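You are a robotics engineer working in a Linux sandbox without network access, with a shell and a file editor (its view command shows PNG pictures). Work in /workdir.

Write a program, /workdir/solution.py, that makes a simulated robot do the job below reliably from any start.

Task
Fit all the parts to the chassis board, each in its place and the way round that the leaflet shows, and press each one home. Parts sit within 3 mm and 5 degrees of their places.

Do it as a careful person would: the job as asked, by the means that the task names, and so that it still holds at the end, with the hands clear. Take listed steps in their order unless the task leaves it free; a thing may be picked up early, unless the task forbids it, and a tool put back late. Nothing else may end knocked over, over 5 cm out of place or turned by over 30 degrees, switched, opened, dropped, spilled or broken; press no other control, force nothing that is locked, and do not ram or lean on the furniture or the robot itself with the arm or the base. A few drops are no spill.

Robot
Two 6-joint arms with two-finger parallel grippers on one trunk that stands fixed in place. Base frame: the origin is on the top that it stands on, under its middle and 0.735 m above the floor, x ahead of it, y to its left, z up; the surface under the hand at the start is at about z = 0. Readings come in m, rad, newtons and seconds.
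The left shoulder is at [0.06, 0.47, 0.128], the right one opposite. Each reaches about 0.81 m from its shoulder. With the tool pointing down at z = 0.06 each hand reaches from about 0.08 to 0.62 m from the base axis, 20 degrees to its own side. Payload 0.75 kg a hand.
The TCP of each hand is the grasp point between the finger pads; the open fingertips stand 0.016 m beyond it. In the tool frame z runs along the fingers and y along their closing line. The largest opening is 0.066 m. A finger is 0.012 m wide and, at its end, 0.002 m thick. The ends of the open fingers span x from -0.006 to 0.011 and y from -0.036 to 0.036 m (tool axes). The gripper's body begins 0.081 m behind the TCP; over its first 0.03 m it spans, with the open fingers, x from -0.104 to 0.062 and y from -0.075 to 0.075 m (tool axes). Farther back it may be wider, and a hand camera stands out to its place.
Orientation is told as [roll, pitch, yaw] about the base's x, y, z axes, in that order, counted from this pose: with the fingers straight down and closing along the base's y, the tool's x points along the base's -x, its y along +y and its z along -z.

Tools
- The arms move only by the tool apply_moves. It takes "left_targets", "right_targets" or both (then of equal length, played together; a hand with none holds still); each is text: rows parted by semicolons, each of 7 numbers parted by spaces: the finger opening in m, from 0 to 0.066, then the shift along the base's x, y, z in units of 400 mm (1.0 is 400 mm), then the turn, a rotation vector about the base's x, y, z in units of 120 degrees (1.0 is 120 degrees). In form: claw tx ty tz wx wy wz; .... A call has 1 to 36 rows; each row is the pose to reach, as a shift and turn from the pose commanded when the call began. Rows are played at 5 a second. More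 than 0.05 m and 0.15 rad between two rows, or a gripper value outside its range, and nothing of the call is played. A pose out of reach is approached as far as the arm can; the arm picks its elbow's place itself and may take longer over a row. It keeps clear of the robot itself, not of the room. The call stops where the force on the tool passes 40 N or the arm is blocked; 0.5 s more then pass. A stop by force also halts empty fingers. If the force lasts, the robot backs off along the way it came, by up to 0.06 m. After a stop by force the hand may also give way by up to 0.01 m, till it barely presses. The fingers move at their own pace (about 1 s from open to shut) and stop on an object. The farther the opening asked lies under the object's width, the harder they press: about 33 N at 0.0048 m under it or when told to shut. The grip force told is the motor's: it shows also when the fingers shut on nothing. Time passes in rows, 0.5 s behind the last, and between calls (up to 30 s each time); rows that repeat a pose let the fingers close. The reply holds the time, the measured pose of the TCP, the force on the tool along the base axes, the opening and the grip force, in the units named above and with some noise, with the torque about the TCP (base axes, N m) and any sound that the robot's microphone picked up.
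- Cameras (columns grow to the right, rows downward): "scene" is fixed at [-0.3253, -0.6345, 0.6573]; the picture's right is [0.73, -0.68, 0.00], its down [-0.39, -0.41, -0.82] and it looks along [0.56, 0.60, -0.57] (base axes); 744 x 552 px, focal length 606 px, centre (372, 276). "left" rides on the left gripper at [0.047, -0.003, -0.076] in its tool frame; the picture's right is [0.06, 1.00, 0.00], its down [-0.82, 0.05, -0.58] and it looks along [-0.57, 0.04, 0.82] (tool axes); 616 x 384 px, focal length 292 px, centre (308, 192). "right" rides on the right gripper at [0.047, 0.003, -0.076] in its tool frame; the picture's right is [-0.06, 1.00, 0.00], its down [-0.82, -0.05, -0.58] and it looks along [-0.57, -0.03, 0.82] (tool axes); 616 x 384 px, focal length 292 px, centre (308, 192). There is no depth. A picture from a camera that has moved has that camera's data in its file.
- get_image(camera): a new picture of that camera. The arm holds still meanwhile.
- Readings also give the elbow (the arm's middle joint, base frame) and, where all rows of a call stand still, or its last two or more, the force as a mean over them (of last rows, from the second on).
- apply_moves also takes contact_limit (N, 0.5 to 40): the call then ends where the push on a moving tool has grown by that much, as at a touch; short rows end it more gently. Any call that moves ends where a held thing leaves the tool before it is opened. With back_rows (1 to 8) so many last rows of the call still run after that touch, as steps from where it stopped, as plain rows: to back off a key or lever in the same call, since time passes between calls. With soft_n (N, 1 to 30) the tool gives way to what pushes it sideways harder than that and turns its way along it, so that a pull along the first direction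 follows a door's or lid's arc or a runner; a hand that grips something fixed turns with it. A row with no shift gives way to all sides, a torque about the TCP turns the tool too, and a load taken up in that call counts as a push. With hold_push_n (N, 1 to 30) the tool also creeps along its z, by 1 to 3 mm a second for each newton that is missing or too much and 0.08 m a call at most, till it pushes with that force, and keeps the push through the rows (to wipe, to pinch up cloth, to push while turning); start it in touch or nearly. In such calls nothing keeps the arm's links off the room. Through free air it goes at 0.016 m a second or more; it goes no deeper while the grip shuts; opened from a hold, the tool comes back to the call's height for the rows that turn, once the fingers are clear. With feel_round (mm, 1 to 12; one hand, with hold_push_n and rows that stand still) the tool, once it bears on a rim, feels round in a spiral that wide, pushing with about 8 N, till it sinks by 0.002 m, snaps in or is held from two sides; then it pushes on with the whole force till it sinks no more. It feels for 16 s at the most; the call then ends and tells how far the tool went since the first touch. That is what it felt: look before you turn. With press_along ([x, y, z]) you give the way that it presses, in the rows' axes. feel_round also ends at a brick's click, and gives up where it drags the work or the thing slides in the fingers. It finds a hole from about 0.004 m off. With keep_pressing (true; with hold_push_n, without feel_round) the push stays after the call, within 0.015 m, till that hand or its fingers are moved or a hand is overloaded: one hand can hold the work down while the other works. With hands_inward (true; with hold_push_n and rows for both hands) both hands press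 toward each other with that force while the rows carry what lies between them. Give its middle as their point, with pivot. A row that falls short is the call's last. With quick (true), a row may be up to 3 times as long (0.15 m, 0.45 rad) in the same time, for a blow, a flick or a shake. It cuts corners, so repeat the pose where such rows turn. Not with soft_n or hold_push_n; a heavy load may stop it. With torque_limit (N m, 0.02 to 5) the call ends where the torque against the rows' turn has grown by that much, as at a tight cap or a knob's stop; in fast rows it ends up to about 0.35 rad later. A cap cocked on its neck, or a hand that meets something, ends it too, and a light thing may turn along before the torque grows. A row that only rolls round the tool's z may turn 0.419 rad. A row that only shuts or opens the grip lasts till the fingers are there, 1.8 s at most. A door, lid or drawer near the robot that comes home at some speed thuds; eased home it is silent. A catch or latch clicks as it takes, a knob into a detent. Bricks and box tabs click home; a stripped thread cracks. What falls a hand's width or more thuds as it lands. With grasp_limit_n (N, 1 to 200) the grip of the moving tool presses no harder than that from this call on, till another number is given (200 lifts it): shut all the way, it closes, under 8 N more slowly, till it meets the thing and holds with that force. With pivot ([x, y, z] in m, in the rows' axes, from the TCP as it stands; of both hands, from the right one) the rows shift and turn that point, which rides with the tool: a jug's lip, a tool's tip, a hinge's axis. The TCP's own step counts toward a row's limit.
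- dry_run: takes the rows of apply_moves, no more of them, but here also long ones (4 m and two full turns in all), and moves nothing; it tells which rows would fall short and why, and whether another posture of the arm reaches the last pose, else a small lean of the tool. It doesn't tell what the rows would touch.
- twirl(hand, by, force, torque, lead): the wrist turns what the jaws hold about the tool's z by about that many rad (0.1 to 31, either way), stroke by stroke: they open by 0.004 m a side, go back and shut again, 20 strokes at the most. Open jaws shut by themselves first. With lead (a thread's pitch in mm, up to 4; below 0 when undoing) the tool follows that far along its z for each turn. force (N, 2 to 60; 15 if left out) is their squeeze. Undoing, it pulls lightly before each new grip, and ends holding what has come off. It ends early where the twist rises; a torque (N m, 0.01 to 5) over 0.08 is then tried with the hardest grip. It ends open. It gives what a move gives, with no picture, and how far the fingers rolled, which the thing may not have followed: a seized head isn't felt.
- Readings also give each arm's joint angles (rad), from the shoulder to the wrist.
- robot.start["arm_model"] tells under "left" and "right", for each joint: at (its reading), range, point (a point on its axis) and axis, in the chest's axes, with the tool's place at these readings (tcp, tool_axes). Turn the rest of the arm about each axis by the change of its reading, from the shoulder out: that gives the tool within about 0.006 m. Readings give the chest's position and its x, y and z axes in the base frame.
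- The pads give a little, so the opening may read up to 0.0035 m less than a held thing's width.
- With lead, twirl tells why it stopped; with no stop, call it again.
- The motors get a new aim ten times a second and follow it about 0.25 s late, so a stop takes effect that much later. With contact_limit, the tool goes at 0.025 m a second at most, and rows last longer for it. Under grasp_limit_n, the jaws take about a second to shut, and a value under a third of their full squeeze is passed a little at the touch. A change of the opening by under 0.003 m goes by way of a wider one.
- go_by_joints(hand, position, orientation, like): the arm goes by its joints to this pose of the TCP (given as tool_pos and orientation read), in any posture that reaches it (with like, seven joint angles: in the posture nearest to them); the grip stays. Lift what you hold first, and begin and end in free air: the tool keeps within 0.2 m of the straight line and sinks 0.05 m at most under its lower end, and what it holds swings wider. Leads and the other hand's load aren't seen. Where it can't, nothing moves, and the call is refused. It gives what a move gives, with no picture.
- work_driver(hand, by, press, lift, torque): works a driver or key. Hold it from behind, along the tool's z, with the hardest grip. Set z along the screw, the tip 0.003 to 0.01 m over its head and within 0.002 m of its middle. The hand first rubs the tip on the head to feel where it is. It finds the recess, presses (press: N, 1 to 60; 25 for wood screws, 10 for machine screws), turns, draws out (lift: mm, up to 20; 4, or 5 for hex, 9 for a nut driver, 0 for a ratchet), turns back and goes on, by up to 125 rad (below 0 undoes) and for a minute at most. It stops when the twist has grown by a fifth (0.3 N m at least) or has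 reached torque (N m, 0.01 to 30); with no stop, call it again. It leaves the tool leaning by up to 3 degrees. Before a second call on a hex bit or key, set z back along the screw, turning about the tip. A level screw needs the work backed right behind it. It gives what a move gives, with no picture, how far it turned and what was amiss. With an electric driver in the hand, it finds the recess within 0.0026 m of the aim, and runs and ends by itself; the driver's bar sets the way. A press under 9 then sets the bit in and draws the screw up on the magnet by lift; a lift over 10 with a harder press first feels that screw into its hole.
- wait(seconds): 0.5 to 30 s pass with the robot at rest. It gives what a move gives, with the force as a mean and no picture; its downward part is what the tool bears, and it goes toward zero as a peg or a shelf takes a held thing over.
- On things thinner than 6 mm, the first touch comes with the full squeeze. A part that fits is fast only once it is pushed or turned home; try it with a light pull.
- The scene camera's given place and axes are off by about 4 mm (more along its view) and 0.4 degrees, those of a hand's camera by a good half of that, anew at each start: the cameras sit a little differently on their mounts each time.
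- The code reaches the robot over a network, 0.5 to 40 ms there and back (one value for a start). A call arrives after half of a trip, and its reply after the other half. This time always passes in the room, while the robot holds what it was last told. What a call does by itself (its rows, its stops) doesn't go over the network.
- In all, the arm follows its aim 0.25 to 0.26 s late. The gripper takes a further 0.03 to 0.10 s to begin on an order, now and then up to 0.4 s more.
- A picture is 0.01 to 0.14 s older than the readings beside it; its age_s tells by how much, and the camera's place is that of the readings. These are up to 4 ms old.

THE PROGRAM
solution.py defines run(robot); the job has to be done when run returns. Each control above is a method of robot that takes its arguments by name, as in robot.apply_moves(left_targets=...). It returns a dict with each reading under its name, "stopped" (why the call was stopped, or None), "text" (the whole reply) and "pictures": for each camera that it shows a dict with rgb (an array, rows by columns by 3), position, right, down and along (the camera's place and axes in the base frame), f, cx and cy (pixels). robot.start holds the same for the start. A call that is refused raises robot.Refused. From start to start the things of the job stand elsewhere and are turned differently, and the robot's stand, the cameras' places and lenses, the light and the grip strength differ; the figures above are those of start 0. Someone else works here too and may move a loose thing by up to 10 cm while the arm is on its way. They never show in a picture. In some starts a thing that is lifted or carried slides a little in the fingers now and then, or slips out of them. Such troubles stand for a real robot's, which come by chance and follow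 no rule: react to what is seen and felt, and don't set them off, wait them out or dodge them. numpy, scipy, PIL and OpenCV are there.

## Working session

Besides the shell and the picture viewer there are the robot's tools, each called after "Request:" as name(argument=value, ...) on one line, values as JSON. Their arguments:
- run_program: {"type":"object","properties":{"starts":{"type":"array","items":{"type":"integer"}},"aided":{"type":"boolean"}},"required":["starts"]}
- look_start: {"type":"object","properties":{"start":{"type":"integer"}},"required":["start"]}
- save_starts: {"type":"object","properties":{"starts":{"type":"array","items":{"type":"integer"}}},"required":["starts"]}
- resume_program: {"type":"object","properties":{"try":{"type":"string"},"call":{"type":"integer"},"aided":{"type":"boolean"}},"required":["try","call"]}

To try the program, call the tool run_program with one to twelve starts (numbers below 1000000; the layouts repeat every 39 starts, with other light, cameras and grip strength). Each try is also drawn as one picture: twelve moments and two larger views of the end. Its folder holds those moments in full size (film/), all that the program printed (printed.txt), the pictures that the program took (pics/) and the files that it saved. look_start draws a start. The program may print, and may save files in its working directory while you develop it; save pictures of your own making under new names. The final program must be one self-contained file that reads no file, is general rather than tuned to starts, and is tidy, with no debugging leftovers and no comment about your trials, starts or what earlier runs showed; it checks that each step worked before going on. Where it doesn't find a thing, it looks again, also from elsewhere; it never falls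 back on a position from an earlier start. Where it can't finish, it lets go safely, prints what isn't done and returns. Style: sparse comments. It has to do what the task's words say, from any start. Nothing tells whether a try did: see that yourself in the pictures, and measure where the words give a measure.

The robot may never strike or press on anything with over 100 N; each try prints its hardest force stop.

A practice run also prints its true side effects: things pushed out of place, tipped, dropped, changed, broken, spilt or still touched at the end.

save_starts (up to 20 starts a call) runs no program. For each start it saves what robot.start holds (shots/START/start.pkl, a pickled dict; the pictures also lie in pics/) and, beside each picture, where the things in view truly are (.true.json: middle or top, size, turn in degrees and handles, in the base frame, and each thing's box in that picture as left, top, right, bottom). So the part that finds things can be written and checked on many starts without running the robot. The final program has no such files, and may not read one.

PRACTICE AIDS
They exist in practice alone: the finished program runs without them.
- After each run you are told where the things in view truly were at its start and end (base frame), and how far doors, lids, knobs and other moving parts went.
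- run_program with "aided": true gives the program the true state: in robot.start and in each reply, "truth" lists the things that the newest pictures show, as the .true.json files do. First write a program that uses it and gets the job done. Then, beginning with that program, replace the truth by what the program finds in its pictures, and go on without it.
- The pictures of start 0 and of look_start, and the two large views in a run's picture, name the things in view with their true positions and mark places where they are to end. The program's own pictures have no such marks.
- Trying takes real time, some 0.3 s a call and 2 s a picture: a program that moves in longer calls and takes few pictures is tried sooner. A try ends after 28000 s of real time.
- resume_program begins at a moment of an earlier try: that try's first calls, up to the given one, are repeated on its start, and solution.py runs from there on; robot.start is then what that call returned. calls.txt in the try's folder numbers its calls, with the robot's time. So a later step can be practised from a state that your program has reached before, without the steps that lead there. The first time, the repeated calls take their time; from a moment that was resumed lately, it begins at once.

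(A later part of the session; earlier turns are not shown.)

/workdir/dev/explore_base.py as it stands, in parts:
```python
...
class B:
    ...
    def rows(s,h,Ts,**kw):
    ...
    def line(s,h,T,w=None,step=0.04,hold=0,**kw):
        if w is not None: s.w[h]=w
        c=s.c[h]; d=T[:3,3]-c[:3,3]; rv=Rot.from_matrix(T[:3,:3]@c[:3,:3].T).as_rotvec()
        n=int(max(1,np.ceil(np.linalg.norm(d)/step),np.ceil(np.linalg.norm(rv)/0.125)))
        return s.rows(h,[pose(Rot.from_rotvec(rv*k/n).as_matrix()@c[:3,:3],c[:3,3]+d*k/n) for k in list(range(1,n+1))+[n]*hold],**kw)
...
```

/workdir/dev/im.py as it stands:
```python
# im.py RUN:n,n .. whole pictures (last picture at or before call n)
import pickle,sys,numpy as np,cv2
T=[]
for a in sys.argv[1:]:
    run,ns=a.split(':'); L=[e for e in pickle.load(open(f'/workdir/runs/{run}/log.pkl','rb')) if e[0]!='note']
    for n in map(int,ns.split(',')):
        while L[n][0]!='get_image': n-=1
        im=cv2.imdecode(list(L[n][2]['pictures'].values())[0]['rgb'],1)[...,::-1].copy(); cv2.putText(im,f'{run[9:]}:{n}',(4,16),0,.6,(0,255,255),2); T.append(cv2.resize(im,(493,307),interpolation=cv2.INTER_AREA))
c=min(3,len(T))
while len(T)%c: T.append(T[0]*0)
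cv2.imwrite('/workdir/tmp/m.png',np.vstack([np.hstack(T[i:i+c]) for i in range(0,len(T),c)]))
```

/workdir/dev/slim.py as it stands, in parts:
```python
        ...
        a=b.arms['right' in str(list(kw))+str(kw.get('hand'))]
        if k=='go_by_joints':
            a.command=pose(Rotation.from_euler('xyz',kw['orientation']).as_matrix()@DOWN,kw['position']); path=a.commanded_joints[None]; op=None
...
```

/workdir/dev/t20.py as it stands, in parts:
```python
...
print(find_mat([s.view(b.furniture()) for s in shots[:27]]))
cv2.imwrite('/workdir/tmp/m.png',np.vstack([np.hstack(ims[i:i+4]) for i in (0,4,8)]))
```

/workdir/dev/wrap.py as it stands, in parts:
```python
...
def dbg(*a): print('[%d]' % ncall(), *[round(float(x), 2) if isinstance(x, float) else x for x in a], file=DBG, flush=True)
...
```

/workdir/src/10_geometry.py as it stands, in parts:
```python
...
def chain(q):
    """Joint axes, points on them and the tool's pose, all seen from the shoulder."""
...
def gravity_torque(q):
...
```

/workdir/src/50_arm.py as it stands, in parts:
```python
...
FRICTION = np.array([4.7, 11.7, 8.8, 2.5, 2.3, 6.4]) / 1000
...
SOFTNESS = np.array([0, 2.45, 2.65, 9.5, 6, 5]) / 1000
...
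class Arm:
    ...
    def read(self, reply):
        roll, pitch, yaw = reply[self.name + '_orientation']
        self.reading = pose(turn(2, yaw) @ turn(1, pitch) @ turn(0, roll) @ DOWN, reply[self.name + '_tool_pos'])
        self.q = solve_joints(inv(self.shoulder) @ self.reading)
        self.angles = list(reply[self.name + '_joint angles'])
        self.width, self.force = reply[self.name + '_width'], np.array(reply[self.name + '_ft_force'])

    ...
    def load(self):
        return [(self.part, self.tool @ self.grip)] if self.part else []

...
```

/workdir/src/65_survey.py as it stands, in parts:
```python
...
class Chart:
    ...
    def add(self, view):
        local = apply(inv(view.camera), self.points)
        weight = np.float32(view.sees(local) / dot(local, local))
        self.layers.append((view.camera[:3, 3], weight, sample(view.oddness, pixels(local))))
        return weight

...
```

```bash
cd /workdir && cat > dev/j.py <<'E'
# j.py RUN a b : joint-level view; lag = command - measured - sag (mrad)
exec(open('/workdir/dev/lib.py').read())
out,_=pickle.load(open(f'/workdir/tmp/slim_{sys.argv[1]}.pkl','rb')); last={}
I=lambda v:' '.join('%4d'%x for x in np.rint(np.clip(v*1000,-999,999)))
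for e in out:
    if 'arm' not in e: continue
    p=last.get(e['arm']); last[e['arm']]=e
    if int(sys.argv[2])<=e['n']<=int(sys.argv[3]):
        print(e['n'],e['arm'][0],'%2d'%len(e['path']),'dcmd',I(e['path'][-1]-p['path'][-1]),'| dq',I(e['q']-p['q']),'| lag',I(e['path'][-1]-e['q']+SOFTNESS*gravity_torque(e['q'])),np.rint(e['force']).astype(int),e['opt'] or '',e['heard'] or '')
E
python3 dev/j.py 015_start25 597 603; python3 dev/j.py 015_start25 648 662;  python3 dev/j.py 015_start25 2055 2060; python3 dev/j.py 015_start23 853 858; python3 dev/j.py 015_start4 518 532
```

```text
597 r 12 dcmd  163   -9  107 -134  -98 -999 | dq  172    0  115 -162 -111 -999 | lag  -22  -41   27   19  -20  -24 [ 5  1 -2]  
598 r  4 dcmd  -37   61   18  -13  -56   12 | dq  -24   39   20  -15  -51   12 | lag  -35  -18   25   21  -26  -24 [0 1 2]  
600 r  5 dcmd  -31   47   15  -15  -72    8 | dq  -29   47   13  -19  -72   13 | lag  -38  -18   27   25  -25  -29 [1 1 1]  
601 r  2 dcmd    0  -23    0    4    0   -4 | dq   -1   -1    1    5    0   -6 | lag  -37  -40   26   24  -25  -27 [ 4  2 -2]  
602 r  2 dcmd    0    0    0    2    0   -4 | dq   -1   -1    3    1    2   -4 | lag  -36  -40   23   25  -27  -27 [ 2  0 -2]  
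603 r  1 dcmd    0    0    0    0    0    0 | dq   -1   -2    1    4   -7   -3 | lag  -35  -38   22   21  -21  -24 [ 3  2 -1]  
648 r  5 dcmd  105  -25   90 -212  -58 -149 | dq  103  -22   83 -217  -49 -152 | lag   -5  -24   11  -14   15    8 [ 5  2 -1]  
649 r  8 dcmd  -81   88   23  -51  -98   49 | dq  -71   63   25  -52 -101   41 | lag  -16    2    9  -13   19   16 [0 1 2]  
651 r  5 dcmd  -40   50   -9  -54  -55   39 | dq  -40   51    2  -49  -53   31 | lag  -16    1   -2  -19   17   25 [-4 -1  1]  
652 r  1 dcmd    0  -18   15    0    3    0 | dq   -2    0    3    0    0    0 | lag  -14  -18   11  -19   20   24 [ 4  2 -1]  
653 r  1 dcmd    4   -3  -10    0    4    0 | dq    0   -1    2   -4    9    7 | lag  -10  -19   -1  -14   15   17 [ 0  0 -1]  
654 r  1 dcmd    1    9  -12    0    0   -6 | dq    0    2   -9    3   -1   -7 | lag   -9  -11   -4  -17   16   18 [-2 -1 -1]  
655 r  1 dcmd    1  -10   22    0    0    6 | dq    0   -1   11   -6  -10    7 | lag   -8  -20    7  -11   27   17 [ 5  1 -2]  
656 r  1 dcmd   -1    7  -22    4    0   -7 | dq    0   -1  -13    8    9  -11 | lag   -9  -13   -3  -15   17   21 [-2  0 -1]  
657 r  1 dcmd    1    4   21   -4    0    7 | dq   -1    1    4   -1    2    6 | lag   -8  -10   14  -17   16   22 [4 1 0]  
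658 r  1 dcmd    2   -5    3    0    0    0 | dq    0   -1    2   -1   -2    0 | lag   -6  -14   15  -16   18   22 [3 1 0]  
659 r  1 dcmd    1    6    2    0    0    0 | dq    1    1    2    0    0    0 | lag   -6   -9   14  -16   18   22 [2 1 0]  
660 r  1 dcmd   -4   -6   -6    0    0    0 | dq    0   -1    2   -5   -4    6 | lag  -10  -14    5  -10   22   16 [ 3  1 -1]  
661 r  1 dcmd    0    5  -12    6    0  -11 | dq    0    0   -1    5    1   -3 | lag  -10   -9   -6   -9   21    8 [-3  0 -1]  
662 r  1 dcmd    0   -2    3   -6    0   11 | dq    0   -1    0    0    0   -1 | lag  -11  -10   -3  -15   20   20 [-2  0 -2]  
2055 r 18 dcmd -343  806 -760  938  999 -630 | dq -328  801 -784  893  999 -581 | lag  -12  -44   59   11  -21   -3 [-4 -5  0]  
2056 r  2 dcmd   -6  -24   32    1   -4   -1 | dq   -1    0    2    0    2   -1 | lag  -17  -68   89   12  -28   -4 [3 4 0]  
2058 r  5 dcmd   59   -4   51   29  -76  -14 | dq   48   -1   54   28  -73  -12 | lag   -6  -71   86   13  -30   -6 [6 5 0]  
2059 r  2 dcmd   -8    0    0    1    0   -2 | dq    1    0    4    3    0  -10 | lag  -15  -71   82   11  -30    2 [4 4 1]  
2060 r  2 dcmd   -1    0    0   -4    0   21 | dq    0    0   -1   -2    1   17 | lag  -16  -71   83   10  -31    6 [5 6 0]  
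853 r 13 dcmd  487 -233  261 -750 -334 -164 | dq  481 -225  249 -742 -337 -116 | lag   -4   29  -56   -9   70   14 [0 0 2]  
854 r  3 dcmd  -16   24   16   14  -56   24 | dq  -11   28   20   14  -51    6 | lag   -9   25  -60   -9   65   32 [-2 -3 -1]  
856 r  4 dcmd   18   35   76  -23 -100   15 | dq    9   37   62  -22 -101   12 | lag    0   23  -46  -10   66   35 [1 1 2]  
857 r  2 dcmd  -11    2  -25    9    9    0 | dq    0    0   -3   10    3    4 | lag  -11   25  -68  -12   72   31 [-2 -4  0]  
858 r  2 dcmd    1    2    0   -9    0    0 | dq    0    7   -7  -12    8    7 | lag   -9   21  -60   -9   64   24 [-2 -5  0]  
518 r 14 dcmd -222 -429  870 -129 -999 -700 | dq -212 -413  856 -125 -999 -688 | lag   -6  -15   17   -5  -10    0 [ 4  2 -1]  
519 r  4 dcmd  -15   96  -54  -40  -38   47 | dq  -10   76  -32  -58  -43   59 | lag  -11    6   -6   13   -4  -12 [-3 -2  1]  
521 r  5 dcmd  -29   83  -48   28  -41  -37 | dq  -32   81  -52   49  -37  -63 | lag   -8   10   -2   -9   -8   15 [-4 -1  0]  
522 r  1 dcmd   11  -11   22   -4   -2    9 | dq    1    0    4  -19   -6   27 | lag    2   -1   15    6   -4   -4 [5 2 1]  
523 r  1 dcmd   -4   -2    2    0   13   -5 | dq   -2    0    2   -4   -2    1 | lag    0   -3   15   11   10  -10 [6 2 1]  
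524 r  1 dcmd    6    3   -2    4    2   -4 | dq   -1    0   -1    2    4   -3 | lag    6    0   15   12    8  -11 [6 0 2]  
525 r  1 dcmd    2    1    3    4   -9   -4 | dq   -2   -1    1    3    0   -1 | lag   10    2   16   13    0  -14 [6 1 2]  
526 r  1 dcmd    2    7   -3    3    1   -4 | dq    1    0    0    2   -1   -2 | lag   11   10   13   14    1  -16 [4 0 3]  
527 r  1 dcmd    2    2    0    0    3   -3 | dq    0    0   -1    0    1    0 | lag   13   11   14   15    3  -18 [ 3 -2  4]  
528 r  1 dcmd    2   -1    3    0   -2   -3 | dq    0    0    0   -2   -2   -5 | lag   14   10   16   17    3  -16 [6 0 4]  
529 r  1 dcmd    2    1   -2    0    5    9 | dq    1    0    0   -4    4   12 | lag   15   11   15   21    4  -19 [5 0 5]  
530 r  1 dcmd    1    0    2    0  -12   -9 | dq    4    0    2   -4  -13   -2 | lag   11   10   15   25    5  -26 [4 0 3]  
531 r  1 dcmd  -22   -2   -9    0   13   -1 | dq   -6    1   -2   10    8   -8 | lag   -4    7    8   15   11  -19 [3 1 2]  
532 r  1 dcmd   21   -4   10    0    1    0 | dq    1    0    0   -3    3    4 | lag   16    4   18   18    9  -23 [8 0 3]  
```

```bash
cd /workdir && cat > dev/t21.py <<'E'
exec(open('/workdir/dev/lib.py').read())
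W,H=1400,110; rows=[]
for s in (4,6,10,17,22,23,25,28):
    out,_=pickle.load(open(f'/workdir/tmp/slim_015_start{s}.pkl','rb')); im=np.full((H,W,3),255,np.uint8); last={}
    for e in out[:2100]:
        if 'arm' not in e: continue
        x=int(e['n']/3)+700*(e['arm']=='right')
        if e['k']=='go_by_joints': cv2.line(im,(x,0),(x,H),(200,200,200))
        p=last.get(e['arm']); last[e['arm']]=e
        if not p or len(e['path'])<8 or e['stop']: continue
        h=np.sign(e['path'][-1]-e['path'][-4]); qc=e['q']-SOFTNESS*gravity_torque(e['q'])+h*FRICTION
        A,B=chain(e['path'][-1])[2],chain(qc)[2]; r=Rotation.from_matrix(A[:3,:3]@B[:3,:3].T).as_rotvec()*1000; d=(A-B)[:3,3]*1000
        for v,c in zip(r,((0,0,255),(0,160,0),(255,0,0))): cv2.circle(im,(x,int(H/2-np.clip(v,-53,53))),1,c,-1)
    cv2.line(im,(0,H//2),(W,H//2),(0,0,0)); im[-1]=0; im[:,700]=0; cv2.putText(im,str(s),(2,12),0,.4,(0,0,0)); rows.append(im)
cv2.imwrite('/workdir/tmp/m.png',np.vstack(rows))
E
python3 dev/t21.py
```

```text
(no output)
```

View /workdir/tmp/m.png

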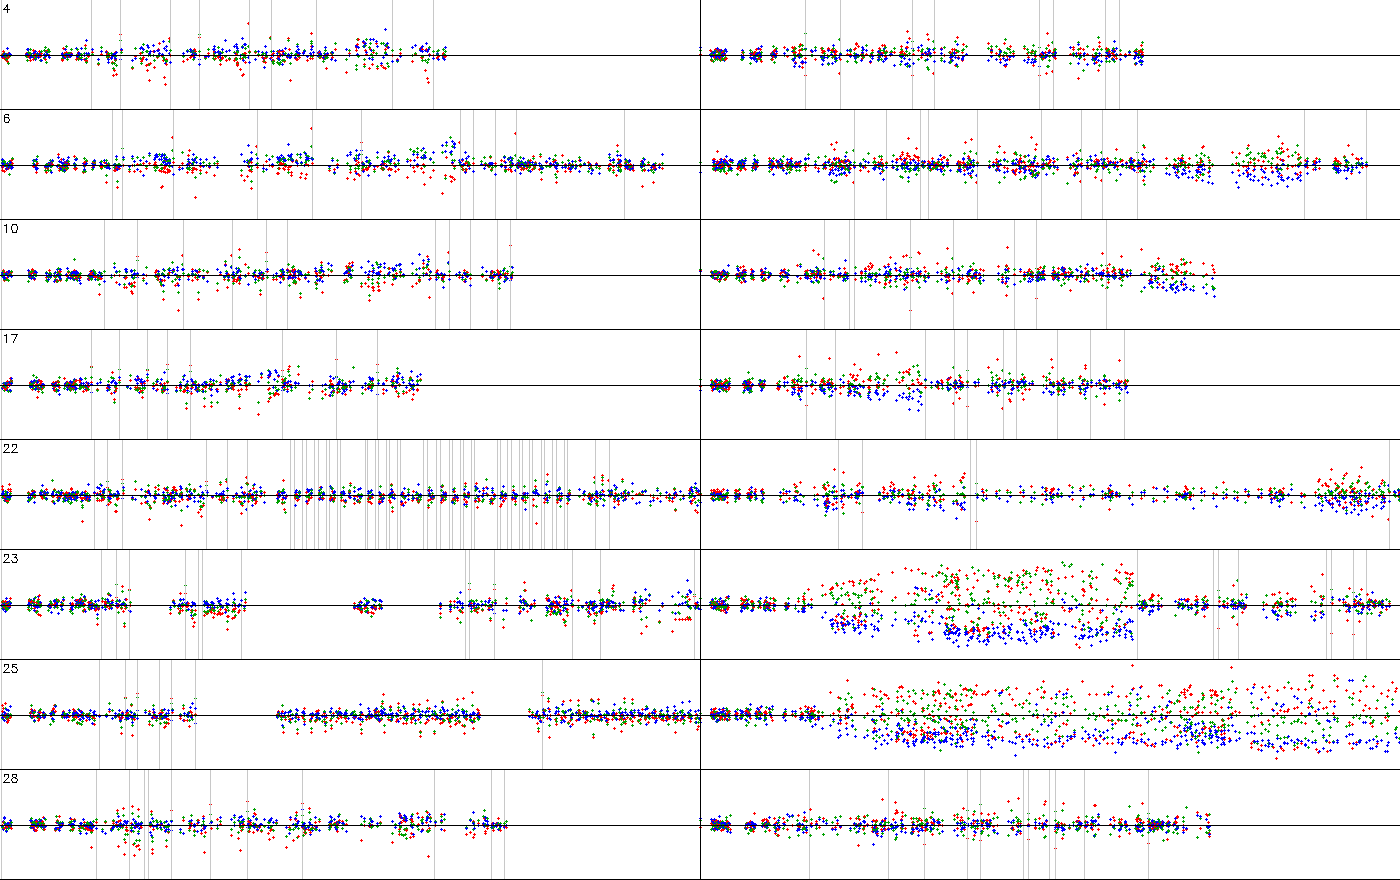

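```bash
cd /workdir && cat > dev/t22.py <<'E'
exec(open('/workdir/dev/lib.py').read())
out,_=pickle.load(open(f'/workdir/tmp/slim_015_start{sys.argv[1]}.pkl','rb')); I=lambda v:' '.join('%4d'%x for x in np.rint(v)); p=None
for e in out:
    if e.get('arm')!=sys.argv[2]: continue
    if int(sys.argv[3])<=e['n']<=int(sys.argv[4]):
        P=np.r_[p['path'][-1:],e['path']]; h=np.sign(P[-1]-P[max(-4,-len(P))]); qc=e['q']-SOFTNESS*gravity_torque(e['q'])+h*FRICTION
        A,B=chain(e['path'][-1])[2],chain(qc)[2]; r=Rotation.from_matrix(B[:3,:3].T@A[:3,:3]).as_rotvec()*1000; d=(A-B)[:3,3]*1000
        print(e['n'],'%2d'%len(e['path']),I(r),'|',I(d),'| op %.0f w %.0f'%((e['op'] or 0)*1e3,e['width']*1e3),e['opt'] or '')
    p=e
E
python3 dev/t22.py 25 right 325 470
```

```text
325 13    5    6    0 |   -1   -1    2 | op 0 w 1 
329 19   -2   -3    3 |    0    0    1 | op 0 w 1 
330 14    6   -1    1 |    0    0    1 | op 0 w 1 
331 14    3    2    2 |   -1   -1    1 | op 0 w 1 
332  2   13   -2    2 |   -6    1    6 | op 0 w 1 
334  8    0    0    5 |    1   -2    0 | op 0 w 1 
335 24    6   -2    0 |    0   -1    2 | op 0 w 1 
338 13    5   -6   10 |    3   -3    2 | op 0 w 1 
340 16   -4    1    2 |   -1   -1    2 | op 0 w 1 
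342 14    6    2   -6 |   -4    1    3 | op 0 w 1 
345 14   -1   -3   10 |   -2    0    2 | op 0 w 1 
353  1    7    2    6 |   -1    0   -1 | op 16 w 16 
354  9    1   -3    5 |   -1   -2    2 | op 16 w 16 
356 17   -2   -1    5 |   -1   -2    1 | op 66 w 66 
357  4    2   -2    6 |   -1   -1   -1 | op 66 w 66 
366 14    1    3   14 |    1   -2   -1 | op 66 w 66 
392 14    3  -21   12 |    2   -4    7 | op 66 w 66 
401 14    3   -6    5 |    2   -3    1 | op 66 w 66 
414 16   10  -10   13 |    0   -4    4 | op 66 w 66 
416 17    8  -13   17 |    2   -4    3 | op 66 w 66 
418 14    8   -8   14 |    2   -5    2 | op 66 w 66 
420 17   10  -14   13 |    1   -6    4 | op 19 w 19 
421 15    6   -8   16 |    1   -5    3 | op 19 w 19 
422  7    6  -11   12 |    2   -5    3 | op 19 w 19 
423  2    2  -14   26 |    3   -7    2 | op 19 w 19 
425  4    8   -8    7 |    0   -4    2 | op 19 w 19 
426  1    7   -7    8 |    1   -4    3 | op 19 w 19 
427  1    4   -8    8 |    2   -4    3 | op 19 w 19 
428  1    3   -9   20 |    2   -5    4 | op 19 w 19 
429  1    7  -14   18 |    1   -5    3 | op 19 w 19 
430  1   -1  -14    1 |    5   -4    4 | op 19 w 19 
431  1   18  -16   20 |    0   -3   -3 | op 19 w 19 
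432  1   30  -17   24 |   -4   -1   -9 | op 19 w 19 
433  1   20  -12   19 |   -1   -2   -1 | op 19 w 19 
434  1    9  -10   13 |    0   -4    3 | op 0 w 4 
435  6   12   -8    5 |   -1   -2    3 | op 0 w 4 
436 17    7   -7   12 |    1   -3    4 | op 0 w 4 
439 14    5   -8   17 |    1   -4    4 | op 0 w 4 
441 16   11   -8   15 |    1   -5    2 | op 0 w 4 
443 13   28  -21   -5 |   -4   -3   16 | op 0 w 4 
446 15   12  -10   15 |    1   -4    4 | op 0 w 4 
454  1   14  -16    6 |   -1   -2    0 | op 20 w 20 
455 12   15   -6   12 |    0   -4    4 | op 20 w 20 
456 16    4  -12   10 |    3   -4    2 | op 20 w 20 
458 24   11   -9    5 |    1   -4    1 | op 66 w 66 
467 14    7  -13   22 |    2   -4    3 | op 66 w 66 
```

```bash
cd /workdir && cat > dev/t23.py <<'E'
exec(open('/workdir/dev/lib.py').read())
# jump of the offset (position) of an arm across idle gaps, by what the other arm did meanwhile
import collections
res=collections.defaultdict(list)
for s in (4,6,10,17,18,22,23,25,28):
  out,_=pickle.load(open(f'/workdir/tmp/slim_015_start{s}.pkl','rb'))
  for arm in ('left','right'):
    segs=[];cur=[];ev=set()
    for e in out:
        if 'arm' not in e: continue
        if e['arm']!=arm:
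            if e['stop']: ev.add('stop')
            elif e['k']=='go_by_joints': ev.add('gbj')
            elif e['opt']: ev.add('feel')
            else: ev.add('')
            continue
        if e['stop'] or e['opt']: ev.add('own'); continue
        if len(e['path'])<10: continue
        if ev: segs.append((ev,[])); ev=set()
        if not segs: continue
        P=e['path']; h=np.sign(P[-1]-P[-4]); qc=e['q']-SOFTNESS*gravity_torque(e['q'])+h*FRICTION
        segs[-1][1].append((chain(P[-1])[2]-chain(qc)[2])[:3,3]*1000*(1,1 if arm=='left' else -1,1))
    for (e0,a),(e1,b) in zip(segs,segs[1:]):
        if 'own' not in e1: res[tuple(sorted(e1))].append(np.mean(b[:4],0)-np.mean(a[-4:],0))
for k,v in res.items(): print(k,len(v),np.mean(v,0),np.std(v,0)/len(v)**.5)
E
python3 dev/t23.py; python3 - <<'E'
import pickle
L=[e for e in pickle.load(open('/workdir/runs/015_start17/log.pkl','rb')) if e[0]!='note']
k=[i for i,e in enumerate(L) if e[2].get('stopped')][0]
print(L[k][2]['text'][:900])
for i in range(k-1,k+5): print(L[i][0],L[i][2].get('left_tool_pos'),L[i][2].get('right_tool_pos'))
E
```

```text
('',) 2180 [-0.005  0.021 -0.212] [0.027 0.024 0.065]
('', 'gbj', 'stop') 151 [-0.131  0.997  3.885] [0.105 0.101 0.232]
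('', 'gbj') 9 [0.203 0.05  1.179] [0.231 0.244 0.286]
('', 'feel', 'gbj') 33 [-0.15  -0.004  3.43 ] [0.285 0.28  0.34 ]
('', 'feel', 'gbj', 'stop') 9 [-0.498  1.336  2.358] [0.39  0.274 0.633]
t: 658.4
left_tool_pos: [0.431, 0.0421, 0.0764]
left_orientation: [-0.063, -0.323, -1.527]
left_ft_force: [-3.7, 2.0, -2.6]
left_mean force: [-1.55, 2.19, 8.8]
left_moment: [-0.1, -0.11, 0.03]
left_width: 0.0046
left_gripper_force: 32.9
left_joint angles: [0.763, 0.67, 0.0, 1.103, 0.288, 1.19, -0.859]
left_elbow: [0.2281, 0.3089, 0.326]
right_tool_pos: [0.2907, -0.3577, 0.2014]
right_orientation: [0.004, -0.036, 0.663]
right_ft_force: [0.3, 0.8, 0.7]
right_mean force: [0.66, 0.52, -0.79]
right_moment: [0.0, 0.07, 0.0]
right_width: 0.0661
right_gripper_force: 0.0
right_joint angles: [0.443, -0.356, 0.0, 2.023, 0.012, 1.44, -0.222]
right_elbow: [0.0161, -0.491, 0.4298]
left joints allow a turn about the tool's z of: [2.094, -3.84]
the left tool went since the first touch: [0.0002, 0.0002, -0.0038]
chest position: [-0.0, -0.0001, 0.1279]
chest axes: [[1.0, 0.0, 0.0], [0.0, 1.0, 0.0], [0.0, 
apply_moves [0.4306, 0.0422, 0.0809] [0.2903, -0.3578, 0.2012]
apply_moves [0.431, 0.0421, 0.0764] [0.2907, -0.3577, 0.2014]
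wait [0.4309, 0.0421, 0.0764] [0.2907, -0.3577, 0.2013]
apply_moves [0.4307, 0.0428, 0.0765] [0.2907, -0.3577, 0.2013]
apply_moves [0.4308, 0.0558, 0.1469] [0.2907, -0.3577, 0.2012]
go_by_joints [0.4315, 0.0551, 0.148] [0.2907, -0.3577, 0.2012]
```

```bash
cd /workdir
grep -n -A62 -m1 "===== tuner" runs/015_start22/dbg.txt | cut -d- -f2- | grep -v "settled\|slides\|meeting\|\] pre\|width" | cut -c1-190; grep -c . runs/015_start22/dbg.txt
```

```text
256:[829] ===== tuner
[837] LOCATED tuner [256.92 491.44  23.36] moved [ 0.33 -0.3   0.72] up [0.01 0.01 1.  ] share 0.58 lead 0.27
[837] pick left 2.42 pad [ 0.    9.   15.15] spare 14.0
[857] inspect left [0.39 0.49 0.5 ] [-0.09 -0.02  0.09] share 0.48 lead 0.69 squint [ 0.51  0.04 -1.09] rest [0.08 0.08 0.44]
[857] held cost [0.37] seat [1.83] pad [-0.01  8.08 15.78] up [ 0.01 -0.   -1.  ] pass None
[862] hover slid 0.67 seat [-0.21  0.94 -0.28 -4.41  0.88  5.35] 0.92 1553.04
[870] peck [0.24 0.45 8.54] 7.4
[871]    reply {'the left tool went since the first touch': [0.0024, -0.0027, -0.0001]}
[871] rub feel [2.88 2.63 8.25] 9.7
[875] hover slid 0.6 seat [-0.31  1.19 -0.1  -5.37  1.42  6.26] 0.9 1557.89
[881] peck [0.68 0.89 8.38] 2.9
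[882]    reply {'the left tool went since the first touch': [0.0027, 0.0023, -0.0005]}
[882] rub feel [-0.97  3.74  7.5 ] 9.6
[885] SETBACK it would not go home
[896] inspect left [0.32 0.04 0.1 ] [-0.01 -0.43 -0.21] share 0.44 lead 0.9 squint [ 0.5   0.03 -1.28] rest [0.21 0.06 0.33]
[896] held cost [1.59] seat [3.79] pad [ 0.07  8.39 15.78] up [ 0.01 -0.   -1.  ] pass None
[901] hover slid 0.63 seat [-0.45  1.25 -0.16 -6.04  0.55  6.42] 0.89 1515.94
[906] peck [ 0.83 -0.25  8.08] 2.5
[907]    reply {'the left tool went since the first touch': [-0.0038, 0.0025, -0.0001]}
[907] rub feel [-0.53 -3.23  7.63] 10.8
[911] hover slid 0.81 seat [-0.36  1.28  0.04 -2.92  0.43  5.31] 0.84 1423.89
[916] peck [1.03 0.72 7.57] 11.2
[917]    reply {'the left tool went since the first touch': [0.0024, -0.0007, 0.0]}
[917] rub feel [1.71 3.13 7.77] 13.6
[920] SETBACK it would not go home
[931] inspect left [ 0.38 -0.14 -0.23] [ 0.46 -0.02  0.11] share 0.46 lead 1.02 squint [ 0.52  0.01 -1.46] rest [0.21 0.23 0.3 ]
[931] held cost [2.74] seat [5.72] pad [-0.1   8.77 15.54] up [ 0.01  0.01 -1.  ] pass None
[936] hover slid 0.41 seat [-0.5   0.92 -0.8  -4.27  1.29  5.05] 0.92 1405.96
[942] peck [0.83 0.51 8.85] 3.8
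[943]    reply {'the left tool went since the first touch': [-0.0048, 0.0032, -0.0001]}
[943] rub feel [-1.31 -3.57  8.7 ] 5.8
[947] hover slid 0.31 seat [-0.26  1.41  0.07 -3.17  1.15  5.14] 0.86 1410.38
[953] peck [1.59 0.61 7.97] 5.1
[954]    reply {'the left tool went since the first touch': [0.0021, -0.0006, 0.0]}
[954] rub feel [2.69 2.66 7.78] 12.9
[957] SETBACK it would not go home
[968] inspect left [0.2  0.16 0.3 ] [-0.45  0.2  -0.12] share 0.44 lead 1.05 squint [ 0.49 -0.06 -1.47] rest [0.19 0.4  0.36]
[968] held cost [3.67] seat [7.01] pad [ 0.1   8.98 15.88] up [ 0.01 -0.   -1.  ] pass None
[973] hover slid 0.89 seat [-0.06  1.33 -0.45 -2.01 -1.64  5.71] 0.91 1370.8
[976] peck [ 0.44 -0.57  8.18] 1.4
[977]    reply {'the left tool went since the first touch': [-0.0043, 0.0034, 0.0]}
[977] rub feel [-2.19 -4.3   8.03] 5.7
[981] hover slid 1.07 seat [-0.28  1.52  0.06 -3.83  1.09  6.16] 0.87 1413.66
[986] peck [-0.01 -0.29  7.77] 4.6
967
```

```bash
cd /workdir && cat > dev/st2.py <<'E'
# st2.py RUNPREFIX [part]: insertion attempts
import re,sys,glob,collections
R=collections.defaultdict(list)
for f in sorted(glob.glob(f'/workdir/runs/{sys.argv[1]}*/dbg.txt')):
    s=f.split('start')[1].split('/')[0]; part=None; cur=None; pad=''
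    for l in open(f):
        if '=====' in l: part=l.split('===== ')[1].strip()
        if 'held cost' in l: pad=re.search(r'pad (\[.*?\]) up (\[.*?\])',l).groups(); pad=' '.join(','.join('%.1f'%float(x) for x in g.strip('[]').split()) for g in pad)
        if '] peck' in l: cur=dict(s=s,n=l.split(']')[0][1:],z=[float(x) for x in re.search(r'peck \[(.*?)\]',l)[1].split()],ok='',pad=pad,end=None); R[part].append(cur)
        if cur and 'rub feel' in l: cur['end']=[float(x) for x in re.search(r'feel \[(.*?)\]',l)[1].split()]
        if cur and 'snap' in l: cur['ok']='+'
for p,v in R.items():
    if sys.argv[2:]:
        if p in sys.argv[2:]:
            for c in v: print(c['s'],c['n'],c['pad'],'|',c['z'][2],c['end'],c['ok'])
    else: print('%-20s'%p,'%d/%d'%(sum(c['ok']=='+' for c in v),len(v)),' '.join('%.1f%s'%(c['z'][2],c['ok']) for c in v[:22]))
E
python3 dev/st2.py 015; python3 dev/st2.py 015 tuner | awk 'NR<5||NR>38'; cat src/25_parts.py
```

```text
green card           11/12 6.8+ 5.5+ 7.8+ 6.5+ 6.1+ 6.2+ 5.4+ 6.1+ 6.3+ 6.4 6.3+ 5.8+
red card             9/9 8.8+ 6.4+ 4.2+ 5.4+ 5.4+ 4.7+ 7.7+ 7.0+ 5.7+
blue card            9/13 6.8+ 7.1+ 6.2+ 6.6+ 5.2+ 5.3+ 9.1 8.1 6.3 5.3 6.8+ 6.2+ 6.5+
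yellow card          10/15 6.5 6.8+ 5.8+ 6.0+ 5.0 6.3+ 5.4 5.9 4.3 4.6+ 6.8+ 5.4+ 4.8+ 5.9+ 5.5+
flyback transformer  10/14 8.4+ 5.0+ 6.7+ 8.2+ 7.6 6.7 7.8 7.5+ 5.8+ 6.8+ 5.9+ 7.4+ 9.1 7.6+
silver heat sink     9/9 5.7+ 6.1+ 7.1+ 6.8+ 6.0+ 4.7+ 5.9+ 5.9+ 6.0+
yellow transformer   9/10 5.6+ 5.7+ 5.9+ 5.5+ 5.0 4.8+ 4.9+ 6.3+ 7.4+ 5.6+
gold heat sink       9/10 6.3+ 3.9+ 5.8+ 8.1 3.8+ 4.7+ 7.4+ 6.0+ 7.2+ 5.2+
tuner                9/51 6.2+ 5.6+ 5.9+ 8.5 8.4 8.1 7.6 8.8 8.0 8.2 7.8 8.3 7.6 7.7 7.7 7.9 7.6 8.7 7.4 8.1 7.5 7.6
blue capacitor       9/10 5.2+ 6.8+ 5.1 5.3+ 5.7+ 5.5+ 5.5+ 5.7+ 5.6+ 5.1+
brown capacitor      9/11 6.1+ 6.0+ 4.5+ 5.5+ 6.0 7.7+ 5.9+ 5.5 6.5+ 5.2+ 5.4+
delay line           9/15 5.2+ 5.6+ 5.2+ 9.3 10.7 9.1 11.4 12.2 4.3+ 6.0+ 5.8+ 5.3 5.3+ 6.1+ 5.8+
long chip            9/11 5.4+ 5.1+ 6.2 6.1 5.8+ 4.5+ 6.0+ 4.7+ 5.7+ 6.0+ 4.9+
mains choke          6/7 6.3+ 6.8+ 6.7+ 2.9+ 5.4+ 3.4 6.8+
fuse carrier         9/10 4.5+ 5.6+ 5.1+ 4.2+ 4.5+ 4.3 5.6+ 5.0+ 5.7+ 5.9+
relay                9/10 5.7+ 6.0+ 5.7+ 6.6 4.6+ 5.5+ 6.2+ 4.8+ 6.1+ 4.5+
thermistor           9/9 5.3+ 4.5+ 6.3+ 6.2+ 5.5+ 3.0+ 5.2+ 6.7+ 6.2+
short chip           10/14 6.1+ 4.9+ 4.7+ 6.8+ 5.5+ 10.0 9.5 10.1 10.0 6.6+ 4.7+ 7.4+ 6.2+ 4.6+
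10 795 0.3,-0.2,19.6 0.5,0.0,-0.9 | 6.24 [-0.11, 0.82, 1.01] +
17 757 0.4,-9.9,23.7 0.5,0.0,-0.8 | 5.56 [-0.68, 1.66, 1.09] +
18 715 -0.8,-1.3,19.9 0.0,-0.0,-1.0 | 5.91 [-0.47, 0.94, 0.26] +
22 870 -0.0,8.1,15.8 0.0,-0.0,-1.0 | 8.54 [2.88, 2.63, 8.25] 
22 1596 -0.1,-4.7,11.4 -0.2,0.0,-1.0 | 7.16 [0.52, 2.79, 6.84] 
22 1622 -0.1,-4.5,11.4 -0.2,-0.0,-1.0 | 7.46 [-0.26, -1.68, 7.06] 
22 1630 -0.1,-4.5,11.4 -0.2,-0.0,-1.0 | 7.26 [-0.51, -1.7, 7.29] 
22 1656 -0.1,-4.3,11.4 -0.2,-0.0,-1.0 | 7.71 [-1.48, -2.02, 7.34] 
22 1668 -0.1,-4.3,11.4 -0.2,-0.0,-1.0 | 7.26 [2.5, 2.39, 7.2] 
22 1690 -0.0,-3.9,11.5 -0.2,-0.0,-1.0 | 7.34 [-1.2, -2.03, 7.07] 
22 1699 -0.0,-3.9,11.5 -0.2,-0.0,-1.0 | 6.82 [-0.85, 0.48, 6.53] 
22 2749 -0.9,0.1,18.6 -0.5,0.0,-0.9 | 3.83 [2.25, -0.12, 0.1] +
23 1711 -0.1,0.4,19.6 0.3,0.0,-1.0 | 5.35 [0.73, 1.41, 0.4] +
25 4612 0.0,-0.3,21.1 0.5,-0.0,-0.9 | 4.13 [-0.2, 0.28, -0.33] +
28 837 -0.8,-1.0,21.1 0.5,0.0,-0.9 | 7.17 [-0.06, 0.77, -1.16] +
4 742 0.1,-2.2,8.5 0.5,0.0,-0.9 | 5.87 [-0.4, -0.33, 1.42] +
6 1018 0.5,-6.8,36.2 0.4,0.0,-0.9 | 4.17 [0.16, 0.21, -0.31] +


class Part(Model):
    """Its origin lies between its pins or over its plug, on the underside of its body."""

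    def __init__(self, name, seat, solids, symmetric=False, middle=0):
        super().__init__(solids)
        self.name, self.seat, self.symmetric = name, shift(np.array(seat) * MM), symmetric
        self.body_centre, self.pinned = UP * self.high / 2 + (0, middle * MM, 0), seat[2] == 0


def pins(spacing):
    return [cylinder('pin', 2, (x, 0), 0.6, (-5.5, 0)) for x in (-spacing / 2, spacing / 2)]


def card(colour, seat, chip_x, chip_z, can_x):
    resistors = [cylinder('brass', 0, (-1.5, 30.3), 1.5, (x - 3, x + 3)) for x in (-15, 0, 15)]
    return Part(colour + ' card', (seat, 74, 6), [
        box(colour, 25, (0, 2), (7, 45.7)), box('cream', 26, 4, (0, 7), 0.6), *resistors,
        box('black', (chip_x - 9, chip_x + 9), (-2.8, 0), (chip_z - 2.5, chip_z + 3.5), 0.4),
        box('silver', (can_x - 4, can_x + 4), (-4.2, 0), (11.7, 19.7), 0.8), box('cream', 22, 2.5, (-6, 0))])


def heat_sink(colour, seat):
    fins = [box(colour, (x - 0.7, x + 0.7), (-2.5, 8), (0, 40)) for x in np.linspace(-13.3, 13.3, 6)]
    return Part(colour + ' heat sink', (seat, 22, 0), [
        box(colour, 14, (-4, -2.5), (0, 40)), box('black', 7.5, (-8.6, -4), (6.5, 25), 0.6),
        cylinder('mirror', 1, (0, 22), 2.4, (-9.2, -8.6)), *fins, *pins(22)], middle=2)


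def capacitor(colour, seat, r, height):
    return Part(colour + ' capacitor', (seat, -32, 0), [
        cylinder(colour, 2, (0, 0), r, (0, height), 1),
        cylinder('silver', 2, (0, 0), r - 1.6, (height, height + 0.1)),
        box('cream', 0.35 * r, (-r - 0.4, 1.5 - r), (1, height)), *pins(10)])


def chip(name, seat, half):
    return Part(name, seat, [
        box('black', half, 7, (4, 8)), cylinder('cream', 2, (5 - half, 0), 2.8, (8, 8.2)),
        box('legs', half - 2.2, 7, (0, 4)), box('mirror', half - 2, 6.2, (-6, 0), 0.4)])


STEPS = [
    [card('green', -100, -12, 17, 16), card('red', -36, 10, 20, -14), card('blue', 28, -6, 23, 8),
     card('yellow', 92, 12, 18, -16)],
    [Part('flyback transformer', (-104, 22, 0), [
        box('black', 21, 16, (-0.4, 6), 1.2), cylinder('black', 2, (-4, 0), 15.2, (6, 46)),
        box('black', (13, 20.4), 6, (6, 46)), box('black', (-7, 20.4), 6, (46, 52)),
        box('black', (-12.8, 1.2), (-18.7, -12), (9, 38.5), 0.8), cylinder('red', 2, (-10.7, 0), 3, (46, 54.3)),
        *[cylinder('cream', 1, (-5.8, z), 3, (-21.7, -18.7)) for z in (17.2, 30.3)], *pins(30)]),
     heat_sink('silver', -50)],
    [Part('yellow transformer', (0, 22, 0), [
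        box('black', 17, 14, (0, 4), 0.8), box('black', 17, 6, (4, 31.6), 0.4),
        box('yellow', 12, (6, 13), (8, 28), 2.5), box('yellow', 12, (-13, -6), (8, 28), 2.5), *pins(26)], True),
     heat_sink('gold', 50),
     Part('tuner', (104, 8, 6), [
         box('mirror', 8, 27, (0, 40), 0.6), box('cream', 4.5, 15, (40, 40.3)),
         cylinder('brass', 1, (0, 30), 4.5, (-35.5, -27)), box('cream', 4, 22, (-6, 0), 0.4)])],
    [capacitor('blue', -108, 12.25, 38), capacitor('brown', -62, 10, 28),
     Part('delay line', (-14, -30, 0), [box('teal', 17, 4.5, (0, 28), 1.2), *pins(24)], True),
     chip('long chip', (48, -30, 6), 26)],
    [Part('mains choke', (-108, -74, 0), [
        box('black', 12, 9, (0, 3.2), 0.8), box('black', 12, 3, (3.2, 22.3), 0.6),
        cylinder('copper', 0, (0, 12.6), 8, (-7.6, -0.8)), cylinder('copper', 0, (0, 12.6), 8, (0.8, 7.6)),
        *pins(16)], True),
     Part('fuse carrier', (-62, -74, 6), [
         box('black', 13.5, 5.5, (0, 8), 0.8), box('red', 9, 3, (8, 16), 1.2), box('cream', 11, 3, (-6, 0), 0.4)], True),
     Part('relay', (-16, -74, 0), [
         box('azure', 10, 8, (0, 21), 1), box('cream', 6.5, 4.6, (21, 21.2)), *pins(13)], True),
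     Part('thermistor', (26, -74, 0), [
         box('cream', 9, 7, (0, 18.5), 1.2), cylinder('black', 2, (0, 0), 3, (18.5, 18.7)), *pins(10)], True),
     chip('short chip', (84, -72, 6), 18)],
]
PARTS = [part for step in STEPS for part in step]
```

```bash
cd /workdir && cat dev/iv.py; python3 dev/iv.py 015_start22 857 ; cp tmp/m.png tmp/a.png; python3 dev/im.py 015_start22:862,875,901 ; cp tmp/m.png tmp/b.png; python3 dev/st2.py 015 "delay line" "short chip" | grep "^22\|^25"
```

```text
# iv.py RUN:n[,n] ... : inspection crops
exec(open('/workdir/dev/lib.py').read())
rows=[]
for a in sys.argv[1:]:
    run,ns=a.split(':'); ns=[int(x) for x in ns.split(',')]
    L=pickle.load(open(f'/workdir/runs/{run}/log.pkl','rb')); n=-1; imgs=[]
    for e in L:
        if e[0]!='note':
            n+=1
            if e[0]=='get_image': imgs.append(list(e[2]['pictures'].values())[0]['rgb'])
        elif e[1]=='inspect' and n in ns:
            d=e[2]; part=PART[d['part']]; k=len(d['cams'])
            rows.append(np.hstack([crop(cv2.imdecode(i,1),c,at(d['T'],part.centre),part.radius*2.4,240,[(part,d['T'])]) for i,c in zip(imgs[-k:],d['cams'])]))
cv2.imwrite('/workdir/tmp/m.png',np.vstack(rows)[...,::-1])
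22 1905 0.9,0.4,22.4 -0.2,-0.0,-1.0 | 9.28 None 
22 1924 0.6,0.9,22.4 -0.2,-0.0,-1.0 | 10.65 None 
22 1949 0.5,0.9,22.6 -0.2,-0.0,-1.0 | 9.1 None 
22 1969 0.7,0.9,23.1 -0.2,-0.0,-1.0 | 11.37 None 
22 1995 0.4,0.9,23.0 -0.2,-0.0,-1.0 | 12.25 None 
22 2062 -0.7,1.0,19.2 0.5,-0.0,-0.9 | 4.28 [-0.58, -1.97, -0.98] +
25 3606 0.5,0.9,8.2 0.3,-0.0,-1.0 | 5.78 [-1.97, -0.2, -0.01] +
22 2501 -2.2,0.1,7.0 0.0,0.1,-1.0 | 6.8 [0.18, 0.78, 0.96] +
25 4336 -4.2,-0.3,7.4 -0.3,0.0,-1.0 | 10.02 None 
25 4357 -4.5,-0.3,7.8 -0.2,0.0,-1.0 | 9.5 None 
25 4378 -3.8,-0.3,7.6 -0.3,0.0,-1.0 | 10.09 None 
25 4401 -3.5,-0.4,7.7 -0.3,0.0,-1.0 | 9.98 None 
25 4449 11.1,0.3,7.9 0.3,-0.1,-1.0 | 6.57 [1.68, -0.5, -0.31] +Traceback (most recent call last):
  File "/workdir/dev/iv.py", line 5, in <module>
    run,ns=a.split(':'); ns=[int(x) for x in ns.split(',')]
    ^^^^^^
ValueError: not enough values to unpack (expected 2, got 1)
```

View /workdir/tmp/a.png

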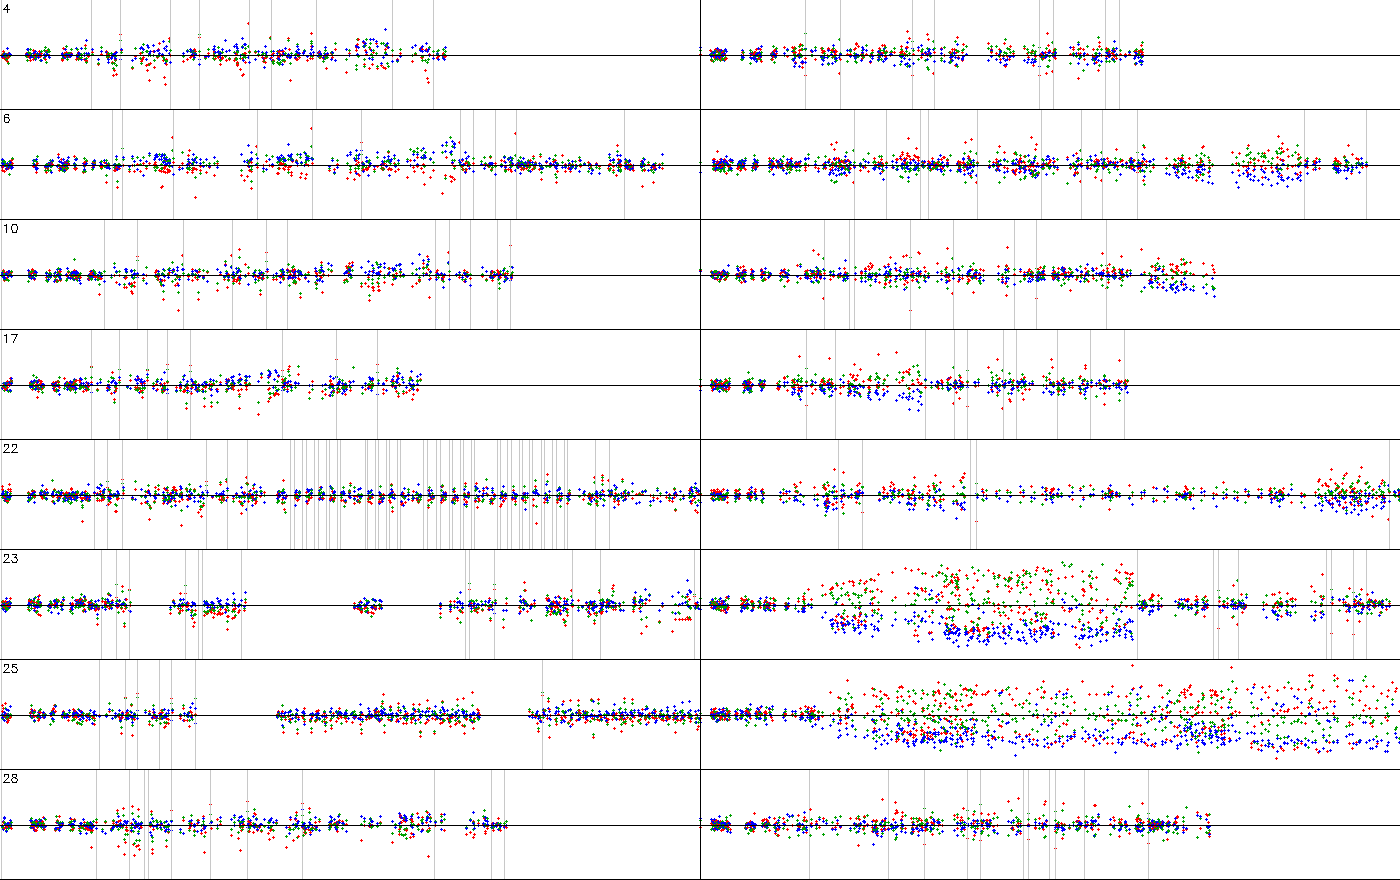

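View /workdir/tmp/b.png

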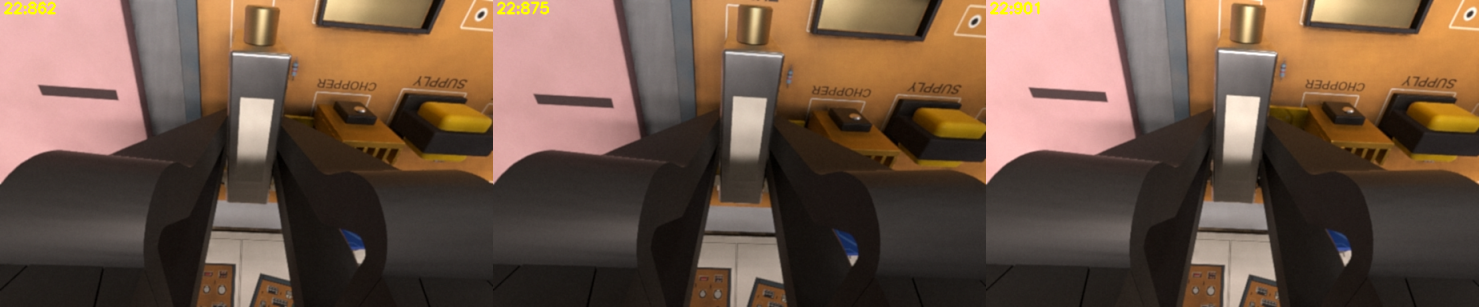

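```bash
cd /workdir && awk '/===== yellow card/{c++} c==1{print} /===== flyback/{exit}' runs/015_start22/dbg.txt | grep -v "settled\|meeting\|\] pre \|width" | cut -c1-170 | sed "s/'stopped': .*one', //" | tail -22; python3 dev/im.py 015_start22:1900,1945 015_start25:4330,4355; cp tmp/m.png tmp/b.png; grep "inspect" runs/015_start22/dbg.txt | awk -F'[][]' '$2>1860 && $2<1960' | cut -c1-130;  grep "inspect" runs/015_start25/dbg.txt | awk -F'[][]' '$2>4300 && $2<4360' | cut -c1-130
```

```text
[412] hover slid 1.71 seat [ 0.04  0.43  0.33  7.92 -8.27  2.3 ] 0.81 2097.08
[414] peck [-1.39  1.75  5.02] 11.9
[415]    reply {'the right tool went since the first touch': [0.0007, 0.0004, -0.0022]}
[415] rub feel [-1.48  2.33  2.74] 10.4
[417] press 8 [-0.4   1.75  2.48] 14.5
[418] press 13 [0.05 1.96 2.17] 19.8
[419] press 17 [-0.01  1.97  2.05] 23.8
[422] slides 2.48 0.55 4.7 0.64
[422] hover slid 4.7 seat [-0.13  0.26  0.26  9.13 -8.52  2.49] 0.8 1957.83
[423] SETBACK it has slid in the fingers
[433] inspect right [ 2.61  0.01 -0.52] [ 0.06  6.9  -0.25] share 0.65 lead 2.52 squint [-0.19  0.03  0.88] rest [0.69 0.39 0.85]
[433] held cost [1.9] seat [inf] pad [-2.56  0.01 39.81] up [-0.12  0.01 -0.99] pass 720
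[452] inspect left [ 0.99 -1.93 -2.73] [0.17 0.1  0.25] share 0.68 lead 2.55 squint [0.73 0.35 0.16] rest [0.48 0.09 0.61]
[452] held cost [0.98] seat [inf] pad [-2.96 -0.13  8.21] up [ 0.71 -0.    0.71] pass 420
[475] inspect right [ 1.3   0.56 -2.69] [0.34 0.03 0.19] share 0.66 lead 2.19 squint [-0.32 -0.    1.37] rest [0.62 0.49 0.49]
[475] held cost [0.85] seat [3.16] pad [11.66 -1.46 17.11] up [-0.  0. -1.] pass None
[479] slides 1.64 0.54 1.79 0.57
[479] hover slid 1.79 seat [ 0.44  0.05 -0.6  -8.6   4.07 -3.05] 0.93 1771.36
[482] peck [-0.43  1.33  6.26] 2.6
[483]    reply {'the right too
[484] rub feel [1.01 1.83 1.4 ] 0.5
[486] ===== flyback transformer
[1874] inspect left [-0.01 -0.01  0.15] [-173.83   -2.11   46.48] share 0.51 lead 1.07 squint [ 0.51 -0.72  0.26] rest [0.2  0.32 
[1895] inspect right [1.15 0.73 0.45] [-0.58 -0.83  0.64] share 0.71 lead 1.96 squint [-0.27  0.02  0.4 ] rest [0.49 0.19 0.82]
[1916] inspect right [ 0.25  0.49 -0.07] [ 0.11 -0.12 -0.62] share 0.71 lead 2.07 squint [-0.19 -0.1   0.13] rest [0.51 0.4  0.64]
[1935] inspect right [ 0.16 -0.01  0.18] [ 0.06  0.15 -0.03] share 0.71 lead 1.93 squint [-0.13 -0.2  -0.11] rest [0.6  0.32 0.76]
[4303] inspect left [ 0.45 -0.26  0.04] [-0.4   0.   -0.03] share 0.54 lead 0.84 squint [-0.03 -0.89  0.46] rest [0.12 0.3  0.51]
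[4327] inspect right [ 1.24 -0.36 -0.61] [ 0.62  0.16 -1.04] share 0.58 lead 0.66 squint [ 1.05 -0.37  0.02] rest [0.25 0.34 1.05]
[4348] inspect right [-0.17 -0.01  0.4 ] [-0.41 -0.35  0.8 ] share 0.54 lead 0.48 squint [ 1.06 -0.42 -0.06] rest [0.2  0.18 0.38]
```

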